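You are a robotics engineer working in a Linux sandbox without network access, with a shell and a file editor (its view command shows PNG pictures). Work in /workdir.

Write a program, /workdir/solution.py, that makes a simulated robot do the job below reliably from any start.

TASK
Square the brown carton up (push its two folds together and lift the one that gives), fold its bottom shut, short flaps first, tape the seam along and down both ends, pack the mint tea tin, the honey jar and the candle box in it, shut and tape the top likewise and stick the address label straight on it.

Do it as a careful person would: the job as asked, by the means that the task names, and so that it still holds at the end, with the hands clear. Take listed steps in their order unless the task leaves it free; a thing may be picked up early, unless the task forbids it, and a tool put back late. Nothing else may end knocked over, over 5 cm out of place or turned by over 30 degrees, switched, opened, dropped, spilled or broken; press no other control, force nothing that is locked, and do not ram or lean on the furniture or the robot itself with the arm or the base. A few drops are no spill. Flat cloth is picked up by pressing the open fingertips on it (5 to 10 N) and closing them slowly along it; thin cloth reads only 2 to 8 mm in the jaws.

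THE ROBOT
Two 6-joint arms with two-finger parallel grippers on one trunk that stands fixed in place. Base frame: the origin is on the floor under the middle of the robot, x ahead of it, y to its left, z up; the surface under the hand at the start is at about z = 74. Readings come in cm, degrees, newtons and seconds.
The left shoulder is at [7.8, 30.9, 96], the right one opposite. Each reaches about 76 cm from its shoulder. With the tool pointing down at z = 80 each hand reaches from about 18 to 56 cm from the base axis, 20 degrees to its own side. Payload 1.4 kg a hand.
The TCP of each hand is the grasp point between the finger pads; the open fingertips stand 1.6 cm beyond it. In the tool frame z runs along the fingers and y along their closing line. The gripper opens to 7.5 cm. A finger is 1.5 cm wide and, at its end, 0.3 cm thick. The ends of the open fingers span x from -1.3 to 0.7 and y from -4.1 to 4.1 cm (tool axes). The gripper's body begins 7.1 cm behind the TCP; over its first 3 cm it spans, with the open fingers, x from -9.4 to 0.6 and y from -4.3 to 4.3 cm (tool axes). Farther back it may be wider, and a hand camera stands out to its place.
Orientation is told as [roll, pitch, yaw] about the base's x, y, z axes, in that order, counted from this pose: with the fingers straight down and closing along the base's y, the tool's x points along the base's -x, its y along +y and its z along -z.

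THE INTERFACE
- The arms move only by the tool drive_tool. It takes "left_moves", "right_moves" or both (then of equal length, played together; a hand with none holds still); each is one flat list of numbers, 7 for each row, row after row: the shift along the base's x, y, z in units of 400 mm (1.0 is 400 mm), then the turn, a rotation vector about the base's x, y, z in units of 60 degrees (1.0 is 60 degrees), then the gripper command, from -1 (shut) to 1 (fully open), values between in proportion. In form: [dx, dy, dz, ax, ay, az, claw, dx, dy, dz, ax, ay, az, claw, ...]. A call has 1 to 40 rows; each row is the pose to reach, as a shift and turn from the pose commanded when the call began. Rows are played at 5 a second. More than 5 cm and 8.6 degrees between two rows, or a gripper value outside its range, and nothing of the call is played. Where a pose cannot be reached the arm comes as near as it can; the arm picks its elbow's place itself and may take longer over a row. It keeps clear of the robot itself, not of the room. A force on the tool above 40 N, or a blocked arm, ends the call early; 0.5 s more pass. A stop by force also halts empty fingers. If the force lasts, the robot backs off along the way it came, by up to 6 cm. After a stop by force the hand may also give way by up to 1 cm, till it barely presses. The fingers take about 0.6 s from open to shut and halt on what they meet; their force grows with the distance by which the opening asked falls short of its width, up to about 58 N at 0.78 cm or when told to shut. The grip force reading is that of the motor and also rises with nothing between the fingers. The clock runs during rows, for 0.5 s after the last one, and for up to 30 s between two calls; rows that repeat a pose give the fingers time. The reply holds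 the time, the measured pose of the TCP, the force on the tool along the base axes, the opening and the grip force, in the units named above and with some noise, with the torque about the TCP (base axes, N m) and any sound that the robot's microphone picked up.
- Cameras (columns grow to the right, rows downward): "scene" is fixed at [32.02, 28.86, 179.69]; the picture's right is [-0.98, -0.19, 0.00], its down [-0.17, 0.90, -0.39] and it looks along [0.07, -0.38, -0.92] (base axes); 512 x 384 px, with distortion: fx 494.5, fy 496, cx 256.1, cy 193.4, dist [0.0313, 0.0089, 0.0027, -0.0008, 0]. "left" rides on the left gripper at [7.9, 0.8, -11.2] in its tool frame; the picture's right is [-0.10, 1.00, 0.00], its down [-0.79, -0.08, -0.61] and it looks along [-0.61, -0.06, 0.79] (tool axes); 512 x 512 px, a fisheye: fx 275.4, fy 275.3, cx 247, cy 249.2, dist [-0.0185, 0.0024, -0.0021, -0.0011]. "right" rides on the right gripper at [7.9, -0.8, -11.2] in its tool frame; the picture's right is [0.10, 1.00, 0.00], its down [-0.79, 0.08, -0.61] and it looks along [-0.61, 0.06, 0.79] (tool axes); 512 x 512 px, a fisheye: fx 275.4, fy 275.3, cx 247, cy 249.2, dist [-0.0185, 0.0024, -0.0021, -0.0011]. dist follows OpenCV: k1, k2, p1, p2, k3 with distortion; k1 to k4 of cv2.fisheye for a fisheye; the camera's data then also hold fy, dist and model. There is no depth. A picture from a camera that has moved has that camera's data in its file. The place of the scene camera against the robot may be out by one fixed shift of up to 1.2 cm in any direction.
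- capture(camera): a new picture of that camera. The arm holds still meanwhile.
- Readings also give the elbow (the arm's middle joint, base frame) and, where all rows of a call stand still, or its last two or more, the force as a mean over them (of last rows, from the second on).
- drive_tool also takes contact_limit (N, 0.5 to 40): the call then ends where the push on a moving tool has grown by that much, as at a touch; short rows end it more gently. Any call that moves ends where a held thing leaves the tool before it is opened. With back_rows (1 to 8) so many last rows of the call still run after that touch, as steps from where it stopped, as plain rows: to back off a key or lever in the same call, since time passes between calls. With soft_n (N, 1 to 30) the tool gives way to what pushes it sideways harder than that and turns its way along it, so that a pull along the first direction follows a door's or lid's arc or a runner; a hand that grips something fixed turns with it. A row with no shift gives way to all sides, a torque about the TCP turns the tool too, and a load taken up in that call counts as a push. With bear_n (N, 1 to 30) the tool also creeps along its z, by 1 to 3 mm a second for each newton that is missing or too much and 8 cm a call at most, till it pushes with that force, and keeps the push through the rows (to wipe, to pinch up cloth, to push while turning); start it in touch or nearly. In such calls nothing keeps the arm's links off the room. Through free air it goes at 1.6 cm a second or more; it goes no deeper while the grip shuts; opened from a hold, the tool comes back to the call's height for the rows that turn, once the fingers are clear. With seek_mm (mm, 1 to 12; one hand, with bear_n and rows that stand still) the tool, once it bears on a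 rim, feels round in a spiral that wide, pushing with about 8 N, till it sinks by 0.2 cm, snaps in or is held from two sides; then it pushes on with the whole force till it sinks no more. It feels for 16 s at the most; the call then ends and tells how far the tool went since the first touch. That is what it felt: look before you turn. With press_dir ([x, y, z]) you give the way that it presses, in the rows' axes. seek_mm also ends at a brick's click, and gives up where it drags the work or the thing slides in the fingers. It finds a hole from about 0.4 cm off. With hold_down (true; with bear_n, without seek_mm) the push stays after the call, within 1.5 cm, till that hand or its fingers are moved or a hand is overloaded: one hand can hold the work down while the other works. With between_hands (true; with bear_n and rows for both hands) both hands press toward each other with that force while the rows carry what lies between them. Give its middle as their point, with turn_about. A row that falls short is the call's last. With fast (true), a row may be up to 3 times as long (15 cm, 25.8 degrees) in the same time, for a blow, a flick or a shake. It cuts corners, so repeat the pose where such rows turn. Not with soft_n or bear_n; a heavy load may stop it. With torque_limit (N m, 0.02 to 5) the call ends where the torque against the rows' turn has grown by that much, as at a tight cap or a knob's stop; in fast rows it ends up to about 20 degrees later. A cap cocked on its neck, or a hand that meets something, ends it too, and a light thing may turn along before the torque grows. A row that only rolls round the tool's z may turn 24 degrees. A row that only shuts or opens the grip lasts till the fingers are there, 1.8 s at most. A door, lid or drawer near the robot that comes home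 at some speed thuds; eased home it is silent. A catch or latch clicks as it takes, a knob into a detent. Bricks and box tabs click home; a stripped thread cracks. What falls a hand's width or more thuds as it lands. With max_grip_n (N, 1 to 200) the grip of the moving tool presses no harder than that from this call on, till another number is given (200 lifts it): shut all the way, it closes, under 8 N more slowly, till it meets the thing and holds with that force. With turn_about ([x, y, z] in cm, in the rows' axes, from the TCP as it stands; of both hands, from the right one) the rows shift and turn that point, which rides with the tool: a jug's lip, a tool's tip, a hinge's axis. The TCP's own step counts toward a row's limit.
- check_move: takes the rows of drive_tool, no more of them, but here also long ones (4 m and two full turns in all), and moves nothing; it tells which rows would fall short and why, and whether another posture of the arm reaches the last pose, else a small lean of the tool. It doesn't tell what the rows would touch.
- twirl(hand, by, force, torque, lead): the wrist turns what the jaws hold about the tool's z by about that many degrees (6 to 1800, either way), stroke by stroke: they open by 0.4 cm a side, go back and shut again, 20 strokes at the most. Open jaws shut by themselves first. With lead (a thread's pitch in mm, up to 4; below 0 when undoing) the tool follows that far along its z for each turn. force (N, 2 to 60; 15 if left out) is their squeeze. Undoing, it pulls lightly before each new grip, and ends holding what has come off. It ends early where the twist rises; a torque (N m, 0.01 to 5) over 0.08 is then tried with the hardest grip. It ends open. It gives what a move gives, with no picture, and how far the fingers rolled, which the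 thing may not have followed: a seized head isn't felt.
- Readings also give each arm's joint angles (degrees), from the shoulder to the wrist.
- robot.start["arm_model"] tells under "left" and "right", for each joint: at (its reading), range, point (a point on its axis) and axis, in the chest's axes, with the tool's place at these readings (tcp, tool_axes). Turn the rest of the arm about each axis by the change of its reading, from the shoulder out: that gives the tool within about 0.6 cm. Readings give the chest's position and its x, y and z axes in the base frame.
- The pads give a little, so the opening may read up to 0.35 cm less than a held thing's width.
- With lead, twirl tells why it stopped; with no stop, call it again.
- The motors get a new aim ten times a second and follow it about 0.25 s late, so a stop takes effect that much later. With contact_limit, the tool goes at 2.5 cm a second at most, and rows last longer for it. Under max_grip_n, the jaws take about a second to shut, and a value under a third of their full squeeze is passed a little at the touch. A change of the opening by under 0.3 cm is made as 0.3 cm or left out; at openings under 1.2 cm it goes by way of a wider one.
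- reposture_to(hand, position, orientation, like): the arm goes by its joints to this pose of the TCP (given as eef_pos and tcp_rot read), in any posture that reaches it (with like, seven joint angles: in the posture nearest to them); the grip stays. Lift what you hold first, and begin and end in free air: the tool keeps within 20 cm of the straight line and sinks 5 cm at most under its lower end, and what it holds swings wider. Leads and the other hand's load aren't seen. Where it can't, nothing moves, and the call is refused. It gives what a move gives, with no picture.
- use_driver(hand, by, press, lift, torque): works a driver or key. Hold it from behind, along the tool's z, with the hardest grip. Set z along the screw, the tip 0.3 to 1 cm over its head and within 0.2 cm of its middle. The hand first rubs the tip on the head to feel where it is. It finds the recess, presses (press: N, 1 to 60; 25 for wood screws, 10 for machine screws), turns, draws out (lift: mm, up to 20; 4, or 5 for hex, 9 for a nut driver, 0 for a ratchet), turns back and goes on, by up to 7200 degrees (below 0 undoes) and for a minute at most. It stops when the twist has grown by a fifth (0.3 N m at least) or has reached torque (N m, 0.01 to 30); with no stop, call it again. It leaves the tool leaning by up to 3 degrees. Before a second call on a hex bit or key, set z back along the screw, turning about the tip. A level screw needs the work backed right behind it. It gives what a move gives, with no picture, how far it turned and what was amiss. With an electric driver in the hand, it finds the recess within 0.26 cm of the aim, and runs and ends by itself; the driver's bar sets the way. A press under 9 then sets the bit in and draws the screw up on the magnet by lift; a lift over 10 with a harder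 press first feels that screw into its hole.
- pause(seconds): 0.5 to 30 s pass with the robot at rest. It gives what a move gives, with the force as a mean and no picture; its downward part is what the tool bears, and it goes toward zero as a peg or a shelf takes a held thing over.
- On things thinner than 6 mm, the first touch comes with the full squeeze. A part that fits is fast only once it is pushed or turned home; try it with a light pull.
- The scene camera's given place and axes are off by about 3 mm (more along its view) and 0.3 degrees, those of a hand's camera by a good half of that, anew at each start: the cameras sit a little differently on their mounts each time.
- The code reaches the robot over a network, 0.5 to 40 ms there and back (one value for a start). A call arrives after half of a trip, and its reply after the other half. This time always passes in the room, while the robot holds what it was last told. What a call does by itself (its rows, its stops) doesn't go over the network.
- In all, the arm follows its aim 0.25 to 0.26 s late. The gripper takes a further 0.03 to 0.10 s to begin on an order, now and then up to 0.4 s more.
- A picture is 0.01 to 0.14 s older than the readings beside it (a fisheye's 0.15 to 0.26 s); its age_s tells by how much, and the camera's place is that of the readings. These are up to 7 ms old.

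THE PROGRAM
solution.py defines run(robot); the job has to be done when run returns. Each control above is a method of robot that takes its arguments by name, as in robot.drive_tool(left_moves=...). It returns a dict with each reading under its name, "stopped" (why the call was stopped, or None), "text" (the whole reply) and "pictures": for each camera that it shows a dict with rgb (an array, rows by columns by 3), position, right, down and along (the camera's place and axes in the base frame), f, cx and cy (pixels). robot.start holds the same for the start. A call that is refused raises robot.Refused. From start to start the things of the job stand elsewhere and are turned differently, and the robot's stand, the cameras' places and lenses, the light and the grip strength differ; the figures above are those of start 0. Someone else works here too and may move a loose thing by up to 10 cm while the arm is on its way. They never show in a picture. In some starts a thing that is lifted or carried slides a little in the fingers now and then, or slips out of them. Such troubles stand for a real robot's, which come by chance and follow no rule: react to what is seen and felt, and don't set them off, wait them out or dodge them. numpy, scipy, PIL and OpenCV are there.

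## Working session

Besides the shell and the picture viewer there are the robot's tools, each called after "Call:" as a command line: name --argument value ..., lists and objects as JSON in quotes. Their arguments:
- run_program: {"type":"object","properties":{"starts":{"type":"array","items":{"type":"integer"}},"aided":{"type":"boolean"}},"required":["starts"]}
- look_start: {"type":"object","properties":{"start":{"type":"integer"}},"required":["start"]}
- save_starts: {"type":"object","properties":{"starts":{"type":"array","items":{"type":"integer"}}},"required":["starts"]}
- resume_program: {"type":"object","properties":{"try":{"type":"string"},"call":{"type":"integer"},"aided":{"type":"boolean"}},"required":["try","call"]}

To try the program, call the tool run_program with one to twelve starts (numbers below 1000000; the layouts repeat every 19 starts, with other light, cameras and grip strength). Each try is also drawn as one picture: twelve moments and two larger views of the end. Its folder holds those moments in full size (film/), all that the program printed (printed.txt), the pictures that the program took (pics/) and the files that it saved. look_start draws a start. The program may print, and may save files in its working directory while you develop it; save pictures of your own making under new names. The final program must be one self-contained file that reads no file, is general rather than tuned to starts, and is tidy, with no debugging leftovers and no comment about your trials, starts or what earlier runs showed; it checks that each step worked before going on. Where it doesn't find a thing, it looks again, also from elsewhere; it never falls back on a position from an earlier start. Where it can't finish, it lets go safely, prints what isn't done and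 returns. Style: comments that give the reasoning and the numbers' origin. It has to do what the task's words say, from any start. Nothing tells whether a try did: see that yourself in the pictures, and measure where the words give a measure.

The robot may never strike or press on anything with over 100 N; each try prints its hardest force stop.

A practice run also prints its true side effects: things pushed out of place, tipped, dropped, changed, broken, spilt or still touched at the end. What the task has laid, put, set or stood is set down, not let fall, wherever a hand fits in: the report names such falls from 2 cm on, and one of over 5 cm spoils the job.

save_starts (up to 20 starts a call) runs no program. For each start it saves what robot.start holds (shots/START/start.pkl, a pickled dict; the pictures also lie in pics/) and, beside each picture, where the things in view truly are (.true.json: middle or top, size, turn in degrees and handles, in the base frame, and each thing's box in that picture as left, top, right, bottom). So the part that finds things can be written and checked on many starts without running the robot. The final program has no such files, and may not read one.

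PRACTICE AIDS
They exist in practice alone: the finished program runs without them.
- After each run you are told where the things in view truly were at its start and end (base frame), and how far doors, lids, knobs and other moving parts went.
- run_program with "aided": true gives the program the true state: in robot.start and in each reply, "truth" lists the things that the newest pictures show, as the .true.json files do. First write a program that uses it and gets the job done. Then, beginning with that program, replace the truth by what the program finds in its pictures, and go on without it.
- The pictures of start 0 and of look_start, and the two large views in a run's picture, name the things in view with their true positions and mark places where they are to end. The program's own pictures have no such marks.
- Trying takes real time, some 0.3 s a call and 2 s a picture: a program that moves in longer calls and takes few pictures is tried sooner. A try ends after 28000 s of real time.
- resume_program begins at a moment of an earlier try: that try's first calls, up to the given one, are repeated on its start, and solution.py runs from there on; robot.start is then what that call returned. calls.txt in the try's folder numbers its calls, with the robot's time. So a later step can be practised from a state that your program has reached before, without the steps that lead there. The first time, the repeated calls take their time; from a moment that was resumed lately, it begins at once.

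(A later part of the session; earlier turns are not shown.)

```bash
cd /workdir; ls; wc -l p/*.py; cat build.py; cat s1.py
```

```text
a.txt
b.txt
ba.py
ba2.py
ba3.py
ba4.py
ba5.py
build.py
cal
cal.py
data.py
dry.py
e1.py
e2.py
ed.py
fake.py
fitf.py
fitm.py
last.sh
lay.py
lg.sh
mont.py
over.py
p
pics
plot.py
runs
s1.py
short.sh
shots
sol.py
solution.py
src
start0
statics.py
t.py
t1.py
t2.py
t3.py
v
zoom.py
  217 p/a_base.py
  259 p/b_robot.py
  250 p/c_plan.py
   92 p/d_calib.py
  166 p/e_things.py
  153 p/f_see.py
  154 p/g_bench.py
   58 p/h_gun.py
  172 p/i_square.py
  104 p/j_flaps.py
   92 p/k_tape.py
   93 p/l_pack.py
   68 p/m_label.py
   11 p/n_run.py
   69 p/z_dev.py
 1958 total
"""build.py [final | script.py]: joins the parts into solution.py (and sol.py, the dev build for offline tools)."""
import glob, sys
parts = sorted(glob.glob('/workdir/p/[a-y]_*.py')); body = '\n\n'.join(open(f).read() for f in parts)
script = next((a for a in sys.argv[1:] if a.endswith('.py')), None)
dev = body + '\n\n' + open('/workdir/p/z_dev.py').read() + '\n' + (open(script).read() if script else '')
open('/workdir/sol.py', 'w').write(dev)
open('/workdir/solution.py', 'w').write(''.join(l for l in body.splitlines(True) if '# DEV' not in l) if 'final' in sys.argv else dev)
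def st_aside(b): b.flat = flat_place(b); b.gun0 = b.things['tape gun']; lay_gun_aside(b, b.flat)
def st_pack(b):
    park(b.rig, b.right, b.space())
    for g in GOODS: pack(b, g.name); mark(b, g.name.split()[-1])
    for g in GOODS: del b.things[g.name]
def st_back(b): take_gun(b, PLAIN_GRIP); put_gun(b, b.gun0, PLAIN_GRIP); park(b.rig, b.right, b.space())
def st_label(b): b.look(b.carton, b.left, b.right, aim=True); park(b.rig, b.right, b.space()); stick_label(b); park(b.rig, b.left, b.space())
STEPS = dict(aside=st_aside, square=lambda b: square_up(b, b.flat, 68), up=lambda b: stand_up(b, bottom_place(b)), bottom=fold_bottom, tape=tape_seam, over=tip_over,
             upright=lambda b: stand_up(b, top_place(b)), spread=spread_flaps, pack=st_pack, top=fold_top, tape2=tape_seam, back=st_back, label=st_label)
def dev_steps(bench, first, last):
    names = list(STEPS)
    for k in names[names.index(first):names.index(last) + 1]: STEPS[k](bench); mark(bench, k)
def dev_main(robot):
    bench = dev_survey(robot); mark(bench, 'survey'); dev_steps(bench, 'aside', 'label')
```

```bash
cd /workdir; cat p/a_base.py p/b_robot.py
```

```text
"""Makes up a flat carton, packs three goods in it, tapes it shut and labels it.

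The arms' readings are off by up to some centimetres, so the program first calibrates both arms from their cameras.
After that every step goes the same way: look, plan the hands' postures against a box model of the room, move,
and look again to see whether it worked. Lengths are in cm, angles in degrees, forces in N.
"""
import math
from dataclasses import dataclass, replace

import cv2
import numpy as np
from scipy.spatial.transform import Rotation, Slerp


class Trouble(Exception):
    """A step could not be planned or did not work."""


class Stopped(Trouble):
    """The robot ended a move early."""


# ---------------------------------------------------------------- geometry

X, Y, Z = np.eye(3)
TABLE = 74.0


def vec(*values):
    return np.array(values, float)


def norm(v):
    return np.linalg.norm(v, axis=-1)


def unit(v):
    return v / norm(v)[..., None]


def dot(a, b):
    return (a * b).sum(-1)


def sin(degrees):
    return np.sin(np.radians(degrees))


def cos(degrees):
    return np.cos(np.radians(degrees))


def wrap(angle, period=360):
    return (angle + period / 2) % period - period / 2


def about(axis, degrees):
    """Rotation matrices about the x, y or z axis (0, 1, 2), one for each angle given."""
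    R = np.zeros(np.shape(degrees) + (3, 3))
    i, j = (axis + 1) % 3, (axis + 2) % 3
    R[..., axis, axis] = 1
    R[..., i, i] = R[..., j, j] = cos(degrees)
    R[..., j, i] = sin(degrees)
    R[..., i, j] = -R[..., j, i]
    return R


def rx(degrees):
    return about(0, degrees)


def ry(degrees):
    return about(1, degrees)


def rz(degrees):
    return about(2, degrees)


def turned(rotation_vector):
    return Rotation.from_rotvec(rotation_vector, degrees=True).as_matrix()


def rotvec(R):
    return Rotation.from_matrix(R).as_rotvec(degrees=True)


def apply(R, v):
    return (R @ v[..., None])[..., 0]


def frame(z, x):
    """The rotation with this z axis whose x axis is nearest to x."""
    z = unit(z)
    x = unit(x - z * (x @ z))
    return np.column_stack([x, np.cross(z, x), z])


def grid(*axes):
    return np.stack(np.meshgrid(*axes, indexing='ij'), -1).reshape(-1, len(axes)).astype(float)


def steps_between(a, b, step, turn):
    return max(1, math.ceil(max(norm(b[0] - a[0]) / step, norm(rotvec(b[1] @ a[1].T)) / turn)))


def between(a, b, count):
    """Evenly spaced poses (position, rotation) after a, up to b."""
    w = rotvec(b[1] @ a[1].T)
    return [(a[0] + (b[0] - a[0]) * t, turned(w * t) @ a[1]) for t in np.arange(1, count + 1) / count]


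def box(centre, size, R=np.eye(3)):
    return vec(*centre), R, vec(*size) / 2


def bar(a, b, width):
    return box((a + b) / 2, (width, width, norm(b - a) + width / 2), frame(b - a, vec(0.01, 0.02, 1)))


def box_distance(points, boxes):
    """Distance of each point to the nearest box, negative inside it."""
    points = points.astype(np.float32)
    least = np.full(points.shape[:-1], 99, np.float32)
    for centre, R, half in boxes:
        out = np.abs(points @ R.astype(np.float32) - (centre @ R).astype(np.float32)) - half.astype(np.float32)
        most = np.maximum(np.maximum(out[..., 0], out[..., 1]), out[..., 2])
        out = np.maximum(out, 0)
        least = np.minimum(least, np.where(most > 0, np.sqrt(np.einsum('...i,...i', out, out)), most))
    return least


def balls(points, radius):
    return np.c_[points, np.full(len(points), float(radius))]


def search(cost, low, high, tries=3000, rounds=5):
    """Least cost within bounds, by random tries that narrow round the best few. cost takes rows of parameters."""
    rng = np.random.default_rng(0)
    low, high = vec(*low), vec(*high)
    x = rng.uniform(low, high, (tries, len(low)))
    f = cost(x)
    for i in range(rounds):
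        best = np.argsort(f)[:max(2, 24 >> i)]
        spread = np.minimum(high - low, 90) * 0.12 * 0.65 ** i
        new = np.clip(x[rng.choice(best, 240)] + rng.normal(0, spread, (240, len(low))), low, high)
        x, f = np.vstack([x[best], new]), np.r_[f[best], cost(new)]
    return x[f.argmin()], f.min()


# ---------------------------------------------------------------- kinematics

# Link lengths and joint ranges as robot.start["arm_model"] has them, for the six joints that move.
# side is +1 for the left arm and -1 for the right one, which is its mirror image.
UPPER_ARM, FOREARM, WRIST_LINK, ELBOW_BEND = 26.4, 25.22, 7.41, 13.76
WRIST = vec(-4.395, 0, -16.6)          # where the last two axes cross, in the tool frame
Q_MIN, Q_MAX = vec(-148, -88, 2, -88, 2, -118), vec(173, 118, 175, 88, 178, 118)
DOWN = np.diag([-1.0, 1.0, -1.0])      # the tool's axes at roll = pitch = yaw = 0
TIP = vec(-0.3, 0, 1.6)                # the middle of the fingers' ends, in the tool frame


def shoulder(side):
    return vec(6, 30 * side, 96)


def chain(side, q):
    """Tool position and rotation for joint angles q, with a point on each joint's axis and that axis."""
    swing = rz(-side * q[..., 0])
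    outward, across = swing[..., 0], swing[..., 1]

    def link(pitch, length):
        return length * (outward * sin(pitch)[..., None] + Z * cos(pitch)[..., None])

    pitch = q[..., 1:4].sum(-1)
    base = shoulder(side) + 0 * outward
    hinge = base + 2 * outward
    elbow = hinge + link(q[..., 1], UPPER_ARM)
    knuckle = elbow + link(q[..., 1] + q[..., 2] - ELBOW_BEND, FOREARM)
    wrist = knuckle + link(pitch, WRIST_LINK)
    last = swing @ ry(pitch)
    R = last @ rx(-side * (q[..., 4] - 90)) @ rz(-side * q[..., 5])
    axes = [-side * Z, across, across, across, -side * last[..., 0], -side * R[..., 2]]
    return wrist - R @ WRIST, R, [base, hinge, elbow, knuckle, wrist, wrist], axes


def forward(side, q):
    return chain(side, q)[:2]


def inverse(side, p, R):
    """Joint angles for tool poses, elbow up. Out of reach the elbow comes out straight."""
    wrist = p + R @ WRIST - shoulder(side)
    azimuth = np.degrees(np.arctan2(wrist[..., 1], wrist[..., 0]))
    swing, z = rz(azimuth), R[..., 2]
    pitch = (np.degrees(np.arctan2(dot(z, swing[..., 0]), z[..., 2])) + 30) % 360 - 30
    q5 = 90 + side * np.degrees(np.arcsin(np.clip(dot(z, swing[..., 1]), -1, 1)))
    axis5 = (swing @ ry(pitch))[..., 0]
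    q6 = side * np.degrees(np.arctan2(dot(axis5, R[..., 1]), dot(axis5, R[..., 0])))
    out = np.hypot(wrist[..., 0], wrist[..., 1]) - 2 - WRIST_LINK * sin(pitch)
    up = wrist[..., 2] - WRIST_LINK * cos(pitch)
    bend = np.degrees(np.arccos(np.clip((out ** 2 + up ** 2 - UPPER_ARM ** 2 - FOREARM ** 2) / (2 * UPPER_ARM * FOREARM), -1, 1)))
    q2 = np.degrees(np.arctan2(out, up) - np.arctan2(FOREARM * sin(bend), UPPER_ARM + FOREARM * cos(bend)))
    q3 = bend + ELBOW_BEND
    return np.stack([-side * azimuth, q2, q3, pitch - q2 - q3, q5, q6], -1)


def weight_torques(q):
    """What the arm's own weight puts on each joint, in N m."""
    pitch = q[..., 1:4].sum(-1)
    wrist = (0.8 + 0.44 * sin(q[..., 4])) * sin(pitch)
    elbow = wrist + 5.07 * sin(q[..., 1] + q[..., 2] - ELBOW_BEND)
    return np.stack([0 * pitch, elbow + 8.1 * sin(q[..., 1]), elbow, wrist, -0.44 * cos(pitch) * cos(q[..., 4]), 0 * pitch], -1)


def tip_at(point, R):
    """The tool pose that puts the fingertips at this point."""
    return point - R @ TIP, R
# ---------------------------------------------------------------- arms

# The joints are springs. These stiffnesses (N m/rad) and the friction in Arm.lead are fitted to the difference
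# between commanded and measured joint angles; the gears' give (degrees per N m) and play to the cameras' places.
STIFFNESS = vec(80, 80, 80, 10, 10, 10)
GIVE = vec(0, 0.045, 0.08, 0.53, 0.9, 0)
PLAY = vec(0.14, 0.04, 0, 0.04, 0.08, 0.17)
TRIM_LIMIT = vec(4, 4, 4, 12, 12, 8)      # degrees of extra lead, about 12 N at the fingertips
NO_FORCE = np.zeros(3)


class Arm:
    """One arm. Joint angles are always those that it reports; poses are where the tool truly is."""

    def __init__(self, name, reply):
        self.name, self.side = name, 1 if name == 'left' else -1
        self.offsets, self.shift = np.zeros(6), np.zeros(3)       # of the joints' zeros and of the whole arm
        self.eye_shift, self.eye_turn = np.zeros(3), np.eye(3)    # of the camera on its mount
        self.let_go()
        self.read(reply)
        self.rest()
        self.grip = self.gap

    def let_go(self):
        self.held = np.zeros((0, 4))      # balls (x, y, z, radius) that fill what it carries, in the tool frame
        self.load = (0, np.zeros(3))      # that thing's weight and centre of mass

    def read(self, reply):
        angles = Rotation.from_euler('xyz', reply[self.name + '_tcp_rot'], degrees=True)
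        self.reading = vec(*reply[self.name + '_eef_pos']), angles.as_matrix() @ DOWN
        # Both are rounded, so their mean is finer than either. The third of the seven joints never moves.
        self.q = (inverse(self.side, *self.reading) + np.delete(reply[self.name + '_joint angles'], 2)) / 2
        self.gap = reply[self.name + '_finger_gap']

    def rest(self):
        """Takes the place where the arm stands as its aim, as the robot does after a stop."""
        self.command, self.aim = self.reading, self.q.copy()
        self.heading, self.trim = np.zeros(6), np.zeros(6)

    def true(self, q):
        return q + self.offsets + GIVE * weight_torques(q + self.offsets)

    def pose_at(self, q):
        p, R = forward(self.side, self.true(q))
        return p + self.shift, R

    @property
    def pose(self):
        return self.pose_at(self.q)

    @property
    def goal(self):
        return self.pose_at(self.aim)

    @property
    def tip(self):
        p, R = self.pose
        return p + R @ TIP

    @property
    def lag(self):
        """How far the fingertips stand from their aim: the surest sign of contact on these soft arms."""
        p, R = self.goal
        return self.tip - p - R @ TIP

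    def margin(self, q):
        """Degrees to the nearest joint limit, which binds the true and the reported angle, or to a stretched elbow."""
        low, high = q + np.minimum(self.offsets, 0), q + np.maximum(self.offsets, 0)
        return np.minimum(np.minimum(low - Q_MIN, Q_MAX - high).min(-1) - 1.5, low[..., 2] - 34)

    def solve(self, p, R):
        q = inverse(self.side, p - self.shift, R)
        q = q - GIVE * weight_torques(q) - self.offsets
        return q, self.margin(q)

    def lead(self, q, heading, push):
        """How far the command must lie beyond q for the arm to get there and push with this force (and torque)."""
        p, R, joints, axes = chain(self.side, q + self.offsets)

        def torques(point, force):
            return vec(*[np.cross(point - joint, force) @ axis for joint, axis in zip(joints, axes)]) / 100

        wanted = torques(p, push[:3]) + torques(p + R @ self.load[1], Z * self.load[0])
        if len(push) == 6:
            wanted += np.array(axes) @ push[3:] / 100
        # Friction grows with the weight that a joint bears.
        borne = weight_torques(q + self.offsets)
        friction = vec(0.3, 0.25, 0.3, 0.5, 0.58, 0.55) + vec(0, 0.11, 0.11, 0.4, 1.2, 0) * abs(borne)
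        return np.degrees(wanted / STIFFNESS) + heading * friction + vec(0, 0, -0.2, 0, 0, 0) + self.trim


class Rig:
    """The robot's controls in terms of true poses and of forces."""

    def __init__(self, robot):
        self.robot = robot
        self.left, self.right = self.arms = Arm('left', robot.start), Arm('right', robot.start)
        self.scene_shift, self.scene_turn = np.zeros(3), np.eye(3)
        self.heard = ''

    def other(self, arm):
        return self.right if arm is self.left else self.left

    def capture(self, name):
        return Camera(name, self.robot.capture(camera=name)['pictures'][name], self)

    def play(self, rows, **options):
        """Runs {arm: [(joint angles, force), ...]}, all lists equally long."""
        commands = {}
        for arm, own in rows.items():
            before, heading, commands[arm] = arm.aim, arm.heading, []
            for q, push in own:
                # Friction turns round as soon as a joint has gone a tenth of a degree the other way.
                heading = np.clip(heading + (q - before) / 0.1, -1, 1)
                ahead = np.clip(q + arm.lead(q, heading, push), Q_MIN + 0.3, Q_MAX - 0.3)
                commands[arm].append((forward(arm.side, ahead), q, heading))
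                before = q
        # The lead may stretch a row beyond the 5 cm and 8.6 degrees that are allowed.
        sequence, last = [], {arm: arm.command for arm in rows}
        for row in zip(*commands.values()):
            row = dict(zip(rows, row))
            count = max(steps_between(last[arm], row[arm][0], 4.9, 8.4) for arm in rows)
            parts = {arm: between(last[arm], row[arm][0], count) for arm in rows}
            sequence += [{arm: (parts[arm][i], *row[arm][1:]) for arm in rows} for i in range(count)]
            last = {arm: row[arm][0] for arm in rows}
        for i in range(0, len(sequence), 40):
            self.drive(sequence[i:i + 40], options)

    def drive(self, part, options):
        moves = {}
        for arm in part[0]:
            p0, R0 = arm.command
            poses = [row[arm][0] for row in part]
            moves[arm.name + '_moves'] = [float(v) for p, R in poses
                                          for v in (*(p - p0) / 40, *rotvec(R @ R0.T) / 60, arm.grip / 3.75 - 1)]
        try:
            reply = self.robot.drive_tool(**moves, **options)
        except self.robot.Refused as refusal:
            raise Stopped(str(refusal))
        for arm in self.arms:
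            arm.read(reply)
        lines = reply['text'].split('\n')
        self.heard += ' '.join(line for line in lines if line.startswith('heard'))
        why = reply['stopped'] or ' '.join(line for line in lines if 'out of reach' in line or 'would meet' in line)
        for arm in part[0]:
            arm.command, arm.aim, arm.heading = part[-1][arm]
            if why:
                arm.rest()
        if why:
            raise Stopped(why)

    def follow(self, paths, step=1.0, hold=0, steer=(), **options):
        """Takes each arm in {arm: [(position, rotation[, force]), ...]} through its poses, in straight lines.

        Arms in steer make up for their lag every third row, and so overcome a resistance that isn't known.
        """
        rows, last = {arm: [] for arm in paths}, {arm: arm.goal for arm in paths}
        for poses in zip(*paths.values()):
            count = max(steps_between(last[arm], pose, step, min(3 * step + 1.5, 7)) for arm, pose in zip(paths, poses))
            for arm, pose in zip(paths, poses):
                for p, R in between(last[arm], pose, count):
                    q, margin = arm.solve(p, R)
                    if margin < -1:
                        raise Trouble(f'the {arm.name} arm cannot reach {p.round()}')
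                    rows[arm].append((q, pose[2] if len(pose) > 2 else NO_FORCE))
                last[arm] = pose
        rows = {arm: own + own[-1:] * hold for arm, own in rows.items()}
        total = len(next(iter(rows.values())))
        chunk = 3 if steer else total
        for i in range(0, total, chunk):
            self.play({arm: own[i:i + chunk] for arm, own in rows.items()}, **options)
            for arm in steer:
                arm.trim = np.clip(arm.trim + 0.8 * (arm.aim - arm.q), -TRIM_LIMIT, TRIM_LIMIT)

    def move(self, arm, *poses, **options):
        self.follow({arm: poses}, **options)

    def shift(self, arm, by, **options):
        p, R = arm.goal
        self.move(arm, (p + by, R), **options)

    def settle(self, arm):
        """Works off the few millimetres by which an arm comes to rest beside its aim."""
        for _ in range(3):
            if norm(arm.lag) < 0.15:
                break
            arm.trim = np.clip(arm.trim + 0.8 * (arm.aim - arm.q), -TRIM_LIMIT, TRIM_LIMIT)
            self.move(arm, arm.goal, hold=1)

    def jaws(self, arm, gap, **options):
        arm.grip = float(np.clip(gap, 0, 7.5))
        self.move(arm, arm.goal, hold=6 if gap == 0 else 3, **options)


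# ---------------------------------------------------------------- cameras

# What the shut gripper covers of its own camera's picture, and the fisheye's image circle.
GRIPPER_OUTLINE = np.array([(245, 200), (272, 243), (316, 298), (330, 335), (388, 338), (388, 422), (338, 457), (338, 512),
                            (156, 512), (156, 457), (104, 422), (104, 338), (162, 335), (176, 295), (218, 243)])
HAND_MASK = cv2.fillPoly(cv2.circle(np.zeros((512, 512), np.uint8), (247, 249), 292, 255, -1), [GRIPPER_OUTLINE], 0)


class Camera:
    """One picture with the lens and the place that it was taken from."""

    def __init__(self, name, data, rig):
        self.name, self.rgb = name, data['rgb']
        self.focal, self.centre = vec(data['f'], data.get('fy', data['f'])), vec(data['cx'], data['cy'])
        self.lens, self.fisheye = vec(*data.get('dist', [0] * 5)), data.get('model') == 'fisheye'
        u, _, vt = np.linalg.svd(np.column_stack([data['right'], data['down'], data['along']]))
        self.given = vec(*data['position']), u @ vt
        self.postures = {arm.name: (arm.q - PLAY * arm.heading, arm.gap) for arm in rig.arms}
        self.mask = HAND_MASK if self.fisheye else np.full(self.rgb.shape[:2], 255, np.uint8)
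        for arm in rig.arms:
            if arm.name == name:
                p, R = arm.reading
                self.given = (self.given[0] - p) @ R, R.T @ self.given[1]
        self.place(rig)

    def place(self, rig):
        """Sets the camera's true pose from the rig's calibration."""
        if self.name == 'scene':
            self.p, self.R = self.given[0] + rig.scene_shift, rig.scene_turn @ self.given[1]
        else:
            arm = getattr(rig, self.name)
            p, R = arm.pose_at(self.postures[self.name][0])
            self.p, self.R = p + R @ (self.given[0] + arm.eye_shift), R @ arm.eye_turn @ self.given[1]

    def distort(self, x, y):
        k = self.lens
        r2 = x * x + y * y
        gain = 1 + r2 * (k[0] + r2 * (k[1] + r2 * k[4]))
        return np.stack([x * gain + 2 * k[2] * x * y + k[3] * (r2 + 2 * x * x), y * gain + k[2] * (r2 + 2 * y * y) + 2 * k[3] * x * y], -1)

    def stretch(self, angle):
        k, a2 = self.lens, angle * angle
        return 1 + a2 * (k[0] + a2 * (k[1] + a2 * (k[2] + a2 * k[3])))

    def project(self, points):
        c = (points - self.p) @ self.R
        if self.fisheye:
            r = np.hypot(c[..., 0], c[..., 1]) + 1e-9
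            angle = np.minimum(np.arctan2(r, c[..., 2]), 1.4)
            return c[..., :2] * (angle * self.stretch(angle) / r)[..., None] * self.focal + self.centre
        depth = np.maximum(c[..., 2], 1)
        return self.distort(np.clip(c[..., 0] / depth, -2, 2), np.clip(c[..., 1] / depth, -2, 2)) * self.focal + self.centre

    def rays(self, pixels):
        """Unit vectors toward these pixels, in the camera's axes."""
        seen = (pixels - self.centre) / self.focal
        if self.fisheye:
            r = angle = norm(seen) + 1e-9
            for _ in range(6):
                angle = r / self.stretch(angle)
            return np.c_[seen * (np.sin(angle) / r)[:, None], np.cos(angle)]
        ideal = seen
        for _ in range(6):
            ideal = ideal + seen - self.distort(*ideal.T)
        return unit(np.c_[ideal, np.ones(len(ideal))])
```

```bash
cd /workdir; cat p/c_plan.py p/e_things.py
```

```text
# ---------------------------------------------------------------- clearance and paths

# The robot's own platform, mast and head, measured in its pictures, and the table.
PLATFORM = box((0, 0, 84), (31.6, 90, 8.4))
BODY = [PLATFORM, box((-4.6, 0, 115), (7, 7, 60)), box((-3, 0, 146), (20, 26, 16))]
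TABLE_TOP = box((60, 0, TABLE - 5), (90, 200, 10))
EYE = vec(7.9, 0.8, -11.2)             # the left hand's camera in its tool frame; the right one's is mirrored

# Tool rotations to choose from: every 10 degrees of lean, and every 15 degrees about the fingers.
ROTATIONS = np.array([rz(way) @ ry(-lean) @ rz(roll - way) @ DOWN for lean in range(0, 100, 10)
                      for way in np.arange(0, 360, 360 / max(1, round(30 * sin(lean)))) for roll in range(0, 360, 15)])


def hand_balls(side, gap):
    """Balls (x, y, z, radius) that outline the hand in the tool frame.

    A finger is a wedge: from its end it thickens by 21 degrees on the outside and widens by 55 degrees toward -x.
    """
    rows, half = [], gap / 2
    for back in (0, 1, 2, 3.2, 4.5, 5.9):
        thick, wide = 0.3 + 0.39 * back, 1.1 + 1.45 * back
        rows += [(x, y, 1.6 - back, 0) for x in np.linspace(0.3, 0.3 - wide, 2 + int(back / 2)) for y in (-half - thick, half + thick)]
        r, cores = (0.9 * thick, [0]) if gap < 1 else (thick / 2, [-half - thick / 2, half + thick / 2])
        rows += [(x, y, 1.6 - back, r) for x in np.linspace(0.3 - r, 0.3 - wide + 1.8 * r, 3) for y in cores if back]
    rails = ((-5.3, max(3.6, half + 1.9)), (-7.5, 3.5))
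    rows += [(x, y, z, 0.8) for x in np.linspace(-8.7, -0.3, 5) for z, wide in rails for y in np.linspace(-wide, wide, 5)]
    rows += [(-4.4, 0, z, 3.0) for z in (-10, -12.5, -15, -17.5)]
    rows += [(8.6, 0.8 * side, -12.1, 1.9), (5.2, 0.5 * side, -12, 1.1), (2, 0.3 * side, -11.6, 1.1)]
    return np.array(rows)


def forearm_start(joints, axes):
    """The forearm is cranked: it starts beside the elbow."""
    d = joints[3] - joints[2]
    return joints[3] - (d * cos(ELBOW_BEND) + np.cross(axes[1], d) * sin(ELBOW_BEND)) * cos(ELBOW_BEND)


def arm_balls(side, q, hand):
    """Centres, for each row of q, and radii of the hand's balls and of 12 more along the arm, the upper arm's last."""
    p, R, joints, axes = chain(side, q)
    crank = forearm_start(joints, axes)
    links = [joints[4] + (joints[3] - joints[4]) * t for t in (0.4, 1)]
    links += [joints[3] + (crank - joints[3]) * t for t in (0.17, 0.34, 0.5, 0.67, 0.84)]
    links += [joints[2] + (joints[1] - joints[2]) * t for t in (0.2, 0.4, 0.6)] + [joints[2], crank]
    centres = np.concatenate([p[:, None] + hand[:, :3] @ R.transpose(0, 2, 1), np.stack(links, 1)], 1)
    return centres, np.r_[hand[:, 3], [4.2] * 10, 6, 6]


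def link_boxes(side, q, gap, shift=0):
    p, R, joints, axes = chain(side, q)
    crank = forearm_start(joints, axes)
    hand = (((-1.5, 0, 0.1), (4, gap + 2, 3)), ((-3.5, 0, -3), (8, gap + 5, 3)), ((-4.5, 0, -6.4), (10, max(10, gap + 5.7), 4)),
            ((-4.4, 0, -14), (6, 6, 12)), ((6.5, 0.8 * side, -11.7), (8, 4.5, 4.5)))
    boxes = [box(p + R @ vec(*centre), size, R) for centre, size in hand]
    boxes += [bar(joints[3], joints[4], 6.5), bar(crank, joints[3], 7), bar(joints[1], joints[2], 7.5),
              box((joints[2] + crank) / 2, (10, 10, 15), frame(crank - joints[2], axes[1]))]
    return [(centre + shift, axes, half) for centre, axes, half in boxes]


@dataclass
class Space:
    """What an arm has to keep clear of."""
    things: list
    work: list = ()        # what the fingertips are to touch: the nearer to them, the less room is asked for
    guarded: list = ()     # the other arm as the robot believes it to stand, which its own guard goes by

    def plus(self, things=(), work=()):
        return Space([*self.things, *things], [*self.work, *work], self.guarded)

    def beside(self, arm, q=None, gap=None):
        """The same with this arm standing in it."""
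        q, gap = arm.aim if q is None else q, arm.grip if gap is None else gap
        p, R = arm.pose_at(q)
        held = [box(p + R @ ball[:3], [1.8 * ball[3]] * 3, R) for ball in arm.held]
        return Space([*self.things, *link_boxes(arm.side, arm.true(q), gap, arm.shift), *held], self.work,
                     [*self.guarded, *link_boxes(arm.side, q, gap)])


def clearance(arm, q, gap, space):
    """The least distance between the arm and the things in space, for each row of q."""
    q, bare = np.atleast_2d(q), hand_balls(arm.side, gap)
    hand = np.vstack([bare, arm.held])
    centres, radii = arm_balls(arm.side, arm.true(q), hand)
    centres += arm.shift
    room = box_distance(centres, space.things) - radii
    if len(space.work):
        far = np.r_[norm(np.c_[hand[:, 0], abs(hand[:, 1]) - gap / 2, hand[:, 2]] - TIP), [30] * 12]
        near = box_distance(centres, space.work) - radii + 0.3 * (far < 3)
        room = np.minimum(room, np.where(far < 1.5, 9, near * np.maximum(1, 10 / np.maximum(far, 1))))
    centres, radii = arm_balls(arm.side, q, bare)
    guard = (box_distance(centres, space.guarded) - radii).min(1) - 1
    platform = (box_distance(centres[:, :-5], [PLATFORM]) - radii[:-5]).min(1) - 0.5
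    return np.minimum(room.min(1), np.minimum(guard, platform))


def strain(margin, room=2.0):
    """Cost of a posture: nothing with 12 degrees to the joints' limits and 2 cm of room."""
    return np.where(margin < 1, 999, np.maximum(2 - margin / 6, 0) ** 2 + 9 * np.maximum(2 - room, 0) ** 2)


def posture_cost(arm, p, R, gap, space, wish=0, room=2.0, keep=300):
    """The cost of each pose, on top of wish. Clearance is dear, so all but the most promising are ruled out."""
    q, margin = arm.solve(p, R)
    cost = strain(margin) + wish
    best = np.argsort(cost)[:keep]
    total = cost + 999
    total[best] = cost[best] + 9 * np.maximum(room - clearance(arm, q[best], gap, space), 0) ** 2
    if len(q) == 1: print('      m %.0f c %.1f' % (margin[0], clearance(arm, q, gap, space)[0]), end='')  # DEV
    return total


def thread(arm, stages, gap=0, stiff=1.0, keep=400):
    """Picks one pose of each stage (positions, rotations, costs, space) so that all fit and the joints move little.

    Returns the poses and their total cost.
    """
    layers = []
    for positions, rotations, costs, space in stages:
        positions = np.broadcast_to(positions, (len(rotations), 3))
        q, margin = arm.solve(positions, rotations)
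        costs = costs + 0 * margin
        ok = np.flatnonzero(margin >= 1)
        if not len(ok):
            raise Trouble(f'the {arm.name} arm cannot reach {positions[0].round()}')
        # Clearance is dear, so it is reckoned for a random share of the candidates when there are very many.
        ok = ok[np.argsort(strain(margin[ok]) + costs[ok] + np.random.default_rng(0).uniform(0, 2, len(ok)))[:4 * keep]]
        cost = strain(margin[ok], clearance(arm, q[ok], gap, space)) + costs[ok]
        best = np.argsort(cost)[:keep]
        ok, cost, back = ok[best], cost[best], None
        if layers:
            q0, cost0 = layers[-1][2:4]
            ways = cost0 + stiff * (dot(q[ok], q[ok])[:, None] + dot(q0, q0) - 2 * q[ok] @ q0.T) / 900
            back, cost = ways.argmin(1), cost + ways.min(1)
        layers.append((positions[ok], rotations[ok], q[ok], cost, back))
    k = layers[-1][3].argmin()
    total, poses = layers[-1][3][k], []
    for positions, rotations, _, _, back in layers[::-1]:
        poses.append((positions[k], rotations[k]))
        k = None if back is None else back[k]
    return poses[::-1], total


def blend(keys, rotations):
    """A function that interpolates the rotations given at these values of its argument."""
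    if len(keys) == 1:
        return lambda key: rotations[0]
    order = np.argsort(keys)
    slerp = Slerp(vec(*keys)[order], Rotation.from_matrix(np.array(rotations)[order]))
    return lambda key: slerp(np.clip(key, min(keys), max(keys))).as_matrix()


def plan_tips(rig, paths, keys, space_at, choices=None, gap=0, stiff=3.0):
    """Chooses how the hands stand while their fingertips follow {arm: function of a key}.

    choices: {arm: function of a key that gives the rotations to choose from}. Returns {arm: function from a key to a pose}.
    """
    chosen = {}
    for arm in list(paths) * len(paths):      # two hands take turns, each making way for the other
        other, stages = rig.other(arm), []
        for i, key in enumerate(keys):
            point, space = paths[arm](key), space_at(arm, key)
            if other in chosen:
                space = space.beside(other, other.solve(*chosen[other][i])[0], gap)
            elif other in paths:
                way = unit(unit((paths[other](key) - point) * (1, 1, 0)) + 0.7 * other.side * Y)
                space = space.plus([box((paths[other](key) + point) / 2 + 19 * way, (40, 60, 60), frame(Z, way))])
            else:
                space = space.beside(other)
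            rotations = choices[arm](key) if choices else ROTATIONS
            stages.append((point - rotations @ TIP, rotations, 0, space))
        chosen[arm], cost = thread(arm, stages, gap, stiff)
        print('  tips', arm.name, 'cost %.0f' % cost, [np.round(R[:, 2], 2).tolist() for _, R in (chosen[arm][0], chosen[arm][-1])])  # DEV

    def poses(arm):
        rotation = blend(keys, [R for _, R in chosen[arm]])
        return lambda key: tip_at(paths[arm](key), rotation(key))

    return {arm: poses(arm) for arm in paths}


def backed(pose, by):
    """The pose drawn back along the fingers."""
    return pose[0] - pose[1][..., 2] * by, pose[1]


def raised(pose, by):
    return pose[0] + Z * by, pose[1]


def joint_line(side, q0, q1, step, turn):
    """Postures on the straight line in joint space, no farther apart than this at the tool."""
    p, R = forward(side, q0 + np.linspace(0, 1, 9)[:, None] * (q1 - q0))
    longest = max(norm(np.diff(p, axis=0)).max() / step, norm(rotvec(R[1:] @ R[:-1].transpose(0, 2, 1))).max() / turn)
    count = max(1, math.ceil(8 * longest))
    return q0 + np.arange(1, count + 1)[:, None] / count * (q1 - q0)


def find_path(arm, q0, q1, gap, space, upright=None, room=2.0):
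    """Postures to pass on the way to q1. upright: a direction in the tool frame that is to stay within 40 degrees of up."""
    ends = np.array([q0, q1])
    end_room, end_places = clearance(arm, ends, gap, space), forward(arm.side, ends)[0]

    def free(a, b):
        q = joint_line(arm.side, a, b, 1.5, 4)
        p, R = arm.pose_at(q)
        # Where an end lies close to something, the room asked for grows with the distance from that end.
        needed = (end_room - 0.25 + 0.15 * norm(forward(arm.side, q)[0][:, None] - end_places)).min(1)
        level = upright is None or (R @ upright)[:, 2].min() > cos(40)
        return bool(level and (clearance(arm, q, gap, space) >= np.minimum(needed, room)).all())

    if free(q0, q1):
        return [q1]
    rng = np.random.default_rng(1)
    from_start, to_end = [], []
    for i in range(600):
        p, R = arm.pose_at(q0 + (q1 - q0) * rng.choice([0, 1, rng.random()]))
        spread = 1 + i / 60
        via, margin = arm.solve(p + rng.normal(0, 3 * spread, 3) + Z * rng.uniform(3, 12) - R[:, 2] * rng.uniform(0, 8),
                                turned(rng.normal(0, 6 * spread, 3)) @ R)
        if margin < 3 or abs(via[4] - 90) > 78 or clearance(arm, via, gap, space)[0] < room:
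            continue
        first, last = free(q0, via), free(via, q1)
        if first and last:
            return [via, q1]
        for second in to_end[-6:] if first else ():
            if free(via, second):
                return [via, second, q1]
        for before in from_start[-6:] if last else ():
            if free(before, via):
                return [before, via, q1]
        from_start += [via] * first
        to_end += [via] * last
    raise Trouble(f'no free way for the {arm.name} arm')


def travel(rig, arm, pose, space, gap=None, upright=None, hold=1):
    """Takes an arm through free air to a pose."""
    q, margin = arm.solve(*pose)
    if margin < -1:
        raise Trouble(f'the {arm.name} arm cannot reach {pose[0].round()}')
    gap = arm.grip if gap is None else gap
    path = find_path(arm, arm.aim, q, max(gap, arm.gap), space.beside(rig.other(arm)), upright)
    postures = np.vstack([joint_line(arm.side, a, b, 3.5, 7) for a, b in zip([arm.aim] + path, path)] + [q] * hold)
    arm.grip, arm.trim = gap, np.zeros(6)
    rig.play({arm: [(posture, NO_FORCE) for posture in postures]})


def park(rig, arm, space):
    """Takes an arm out to its own side, high over the table and out of the other's way."""
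    travel(rig, arm, arm.pose_at(vec(-35, -10, 98, 72, 90, 0)), space, gap=0)
# ---------------------------------------------------------------- what the things look like

# Colours as brightness, log(red/green) and log(green/blue), each against the table's, as the pictures show them.
TINTS = {'red': (-0.35, 0.72, -0.13), 'crimson': (-0.35, 0.58, -0.33), 'orange': (-0.2, 0.2, 0.48), 'gold': (0.05, -0.08, 0.33),
         'green': (-0.85, -0.5, 0), 'white': (0.45, -0.21, -0.28), 'black': (-0.5, -0.22, -0.31), 'wood': (0, 0, 0)}
TINT_SPREAD = vec(0.45, 0.14, 0.18)


def rectangle(u, v, z, length, width, step=2.5):
    """Points along a level rectangle and its direction there, as an array of (point, direction)."""
    corners = vec(u, v, z) + vec((-1, -1, 0), (1, -1, 0), (1, 1, 0), (-1, 1, 0)) * vec(length, width, 0) / 2
    marks = []
    for a, b in zip(corners, np.roll(corners, -1, 0)):
        count = max(1, round(norm(b - a) / step))
        marks += [(a + (b - a) * t, unit(b - a)) for t in (np.arange(count) + 0.5) / count]
    return np.array(marks)


def ring(u, v, z, radius, count=14):
    turns = rz(np.arange(count) * 360 / count)
    return np.stack([vec(u, v, z) + turns[..., 0] * radius, turns[..., 1]], 1)


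def posts(length, width, *heights):
    return np.array([(point, Z) for point in grid([-length / 2, length / 2], [-width / 2, width / 2], heights)])


def point_of(x, y, z):
    return np.stack(np.broadcast_arrays(x, y, z), -1)


@dataclass
class Thing:
    """A rigid thing, in its own frame: u along it, v across it and the height above the table.

    Its place may be given by arrays, for as many places at once.
    """
    name: str
    solids: list       # boxes that fill it
    marks: list        # its sharp edges, as (point, direction)
    spots: dict        # colour: points that show this colour from most sides
    x: float = 0
    y: float = 0
    yaw: float = 0
    z: float = TABLE

    @property
    def R(self):
        return rz(self.yaw)

    def at(self, u=0.0, v=0.0, z=0.0):
        return point_of(self.x, self.y, self.z) + self.R @ vec(u, v, z)

    def placed(self, points):
        return self.at()[..., None, :] + points @ np.swapaxes(self.R, -1, -2)

    def boxes(self):
        return [(self.at(*centre), self.R @ R, half) for centre, R, half in self.solids]

    def edges(self, pick=slice(None)):
        marks = np.vstack(self.marks)[pick]
        return self.placed(marks[:, 0]), marks[:, 1] @ np.swapaxes(self.R, -1, -2)


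# All sizes are measured in the pictures. The goods stand on the tray's floor, 0.6 cm above the table.
TIN = Thing('mint tea tin', [box((0, 0, 4), (5, 5, 6.8))],
            [rectangle(0, 0, 7.35, 4.9, 4.9, 1.3), rectangle(0, 0, 6.2, 5, 5), rectangle(0, 0, 0.6, 4.8, 4.8), posts(4.8, 4.8, 2, 3.5, 5)],
            {'green': grid([-1.9, 1.9], [-1.9, 1.9], [1.3, 5.3]), 'gold': grid([-1.5, 1.5], [-1.5, 1.5], [7.3])})
JAR = Thing('honey jar', [box((0, 0, 3.8), (4.5, 4.5, 6.4), rz(turn)) for turn in (0, 45)],
            [ring(0, 0, 7, 2.35), ring(0, 0, 5.8, 2.45), ring(0, 0, 0.6, 2.45)],
            {'gold': ring(0, 0, 7, 1.7, 8)[:, 0], 'orange': ring(0, 0, 5, 2.3, 6)[:, 0]})
CANDLES = Thing('candle box', [box((0, 0, 3.1), (9, 4.6, 5))],
                [rectangle(0, 0, 5.6, 9, 4.6, 1.5), rectangle(0, 0, 0.6, 9, 4.6), posts(9, 4.6, 1.8, 3.1, 4.4)],
                {'crimson': grid([-3.7, -1.2, 1.2, 3.7], [-1.6, 1.6], [1.5, 5])})
TRAY = Thing('tray', [box((0, 0, 0.7), (22, 14, 1.4))], [rectangle(0, 0, 0.8, 21.3, 13.4, 1.5)], {})
# The label lies on its feeder and stands 2.4 cm out over its near end.
LABEL = Thing('label', [box((2.6, 0, 3.7), (11.8, 12, 7.4)), box((0, 0, 7.3), (11.4, 7.6, 0.3))], [rectangle(0, 0, 7.5, 11.4, 7.6, 1)],
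              {'white': grid([-5.2, -1.5, 2, 5.2], [-3.3, 3.3], [7.5]), 'black': grid([0, 3.5, 7.2], [-4.9, 4.9], [4, 7.3])})
# The tape gun lies on its side: handle, roll and roller.
GUN = Thing('tape gun', [box((-9.1, -1.65, 2.9), (12.4, 2.4, 3.2)), box((11, -3.2, 2.9), (8.5, 4, 5.6), rz(-35))]
            + [box((3.65, 1.05, 2.9), (10, 4.3, 5), rz(turn)) for turn in (0, 45, 90, 135)],
            [rectangle(-9.1, -1.65, 4.25, 12.2, 2, 1.5), rectangle(-9.1, -1.65, 1.5, 12.2, 2, 1.5), ring(3.65, 1.05, 5.4, 5.3, 20),
             ring(3.65, 1.05, 5.4, 3.7), ring(3.65, 1.05, 0.6, 5.3), ring(13.9, -4.8, 5.7, 1.05, 8)],
            {'red': np.vstack([grid([-14, -11, -8, -5], [-1.65], [2.2, 3.8]), ring(3.65, 1.05, 5.4, 2.3, 4)[:, 0]]),
             'orange': ring(3.65, 1.05, 5, 4.6, 8)[:, 0]})
# The leaflet leans back on its stand; its place is the middle of its foot.
LEAFLET = Thing('leaflet', [box(ry(30.6) @ Z * 15.2, (1, 42, 30.6), ry(30.6))], [rectangle(-15.4, 0, 0, 30, 41.9) @ ry(120.6).T], {})

# The carton between the middle planes of its board.
LENGTH, WIDTH, HEIGHT, FLAP, BOARD = 22.05, 15.3, 9.6, 7.6, 0.35
SHORT, LONG = ('left', 'right'), ('near', 'far')
# Points on its panels' edges: the panel, how far along each of its two sides, and which side the edge runs along.
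# The hinges are left to the walls, and the corners to the long walls.
CARTON_MARKS = np.array([(panel, s, t, 1) for panel in range(12) for t in (1, -1)[:1 + (panel < 4)]
                         for s in np.linspace(-0.85, 0.85, 5 if panel % 4 < 2 else 7)]
                        + [(panel, s, t, 2) for panel in range(2, 12) for s in (1, -1) for t in (-0.6, 0, 0.6)])


@dataclass
class Carton:
    """u runs to its right end, v to its far wall and w to the end that is up. Lying, that end faces the robot.

    Its place and angles may be given by arrays, for as many cartons at once.
    """
    x: float
    y: float
    yaw: float
    skew: float = 90       # the angle between its walls, 3.5 when flat
    left: float = 0        # the flaps at the end that is up: 0 in line with their walls and 90 shut
    right: float = 0
    near: float = 0
    far: float = 0
    under: float = 0       # all flaps at the other end
    lying: bool = False
    name = 'carton'
    spots = {}

    @property
    def R(self):
        return rz(self.yaw) @ rx(90 * self.lying)

    def at(self, u=0.0, v=0.0, w=0.0):
        z = 0.2 + WIDTH / 2 * sin(self.skew) if self.lying else HEIGHT / 2 + max(0.2, FLAP * cos(self.under))
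        return point_of(self.x, self.y, TABLE + z) + self.R @ vec(u, v, w)

    def wall(self, name):
        """The middle of a wall, half its length as a vector, and its inward normal."""
        R = self.R
        along, across = R[..., 0] * LENGTH / 2, apply(R, rz(self.skew)[..., 0]) * WIDTH / 2
        side = -1 if name in ('left', 'near') else 1
        if name in SHORT:
            return self.at() + side * along, across, side * unit(np.cross(R[..., 2], across))
        return self.at() + side * across, along, -side * R[..., 1]

    def flap(self, name, angle, end=1):
        """The middle of a flap's hinge, the flap's direction from there, and the direction in which it folds."""
        middle, _, inward = self.wall(name)
        up, angle = end * self.R[..., 2], np.asarray(angle)[..., None]
        # The short flaps fold in under the long ones, so their hinges lie a board's thickness lower.
        return middle + up * (HEIGHT / 2 - 0.4 * (name in SHORT)), up * cos(angle) + inward * sin(angle), inward * cos(angle) - up * sin(angle)

    def panels(self):
        """The walls, the upper flaps and the other flaps, each as its middle and half of each of its sides."""
        walls, flaps = [], {1: [], -1: []}
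        for name in SHORT + LONG:
            middle, along, _ = self.wall(name)
            walls += [middle, along, self.R[..., 2] * (HEIGHT / 2 - 0.4 * (name in SHORT))]
            for end, angle in ((1, getattr(self, name)), (-1, self.under)):
                hinge, out, _ = self.flap(name, angle, end)
                flaps[end] += [hinge + out * FLAP / 2, along - unit(along) * 0.2, out * FLAP / 2]
        vectors = np.stack(np.broadcast_arrays(*walls, *flaps[1], *flaps[-1]), -2)
        return vectors.reshape(*vectors.shape[:-2], 12, 3, 3)

    def boxes(self):
        return [(middle, np.column_stack([unit(a), unit(b), unit(np.cross(a, b))]), vec(norm(a), norm(b), BOARD / 2))
                for middle, a, b in self.panels()]

    def edges(self, pick=slice(None)):
        panel, s, t, way = CARTON_MARKS[pick].T
        panels, panel = self.panels(), panel.astype(int)
        points = panels[..., panel, 0, :] + s[:, None] * panels[..., panel, 1, :] + t[:, None] * panels[..., panel, 2, :]
        return points, unit(panels)[..., panel, way.astype(int), :]


def boxes_of(things):
    return [solid for thing in things for solid in thing.boxes()]
```

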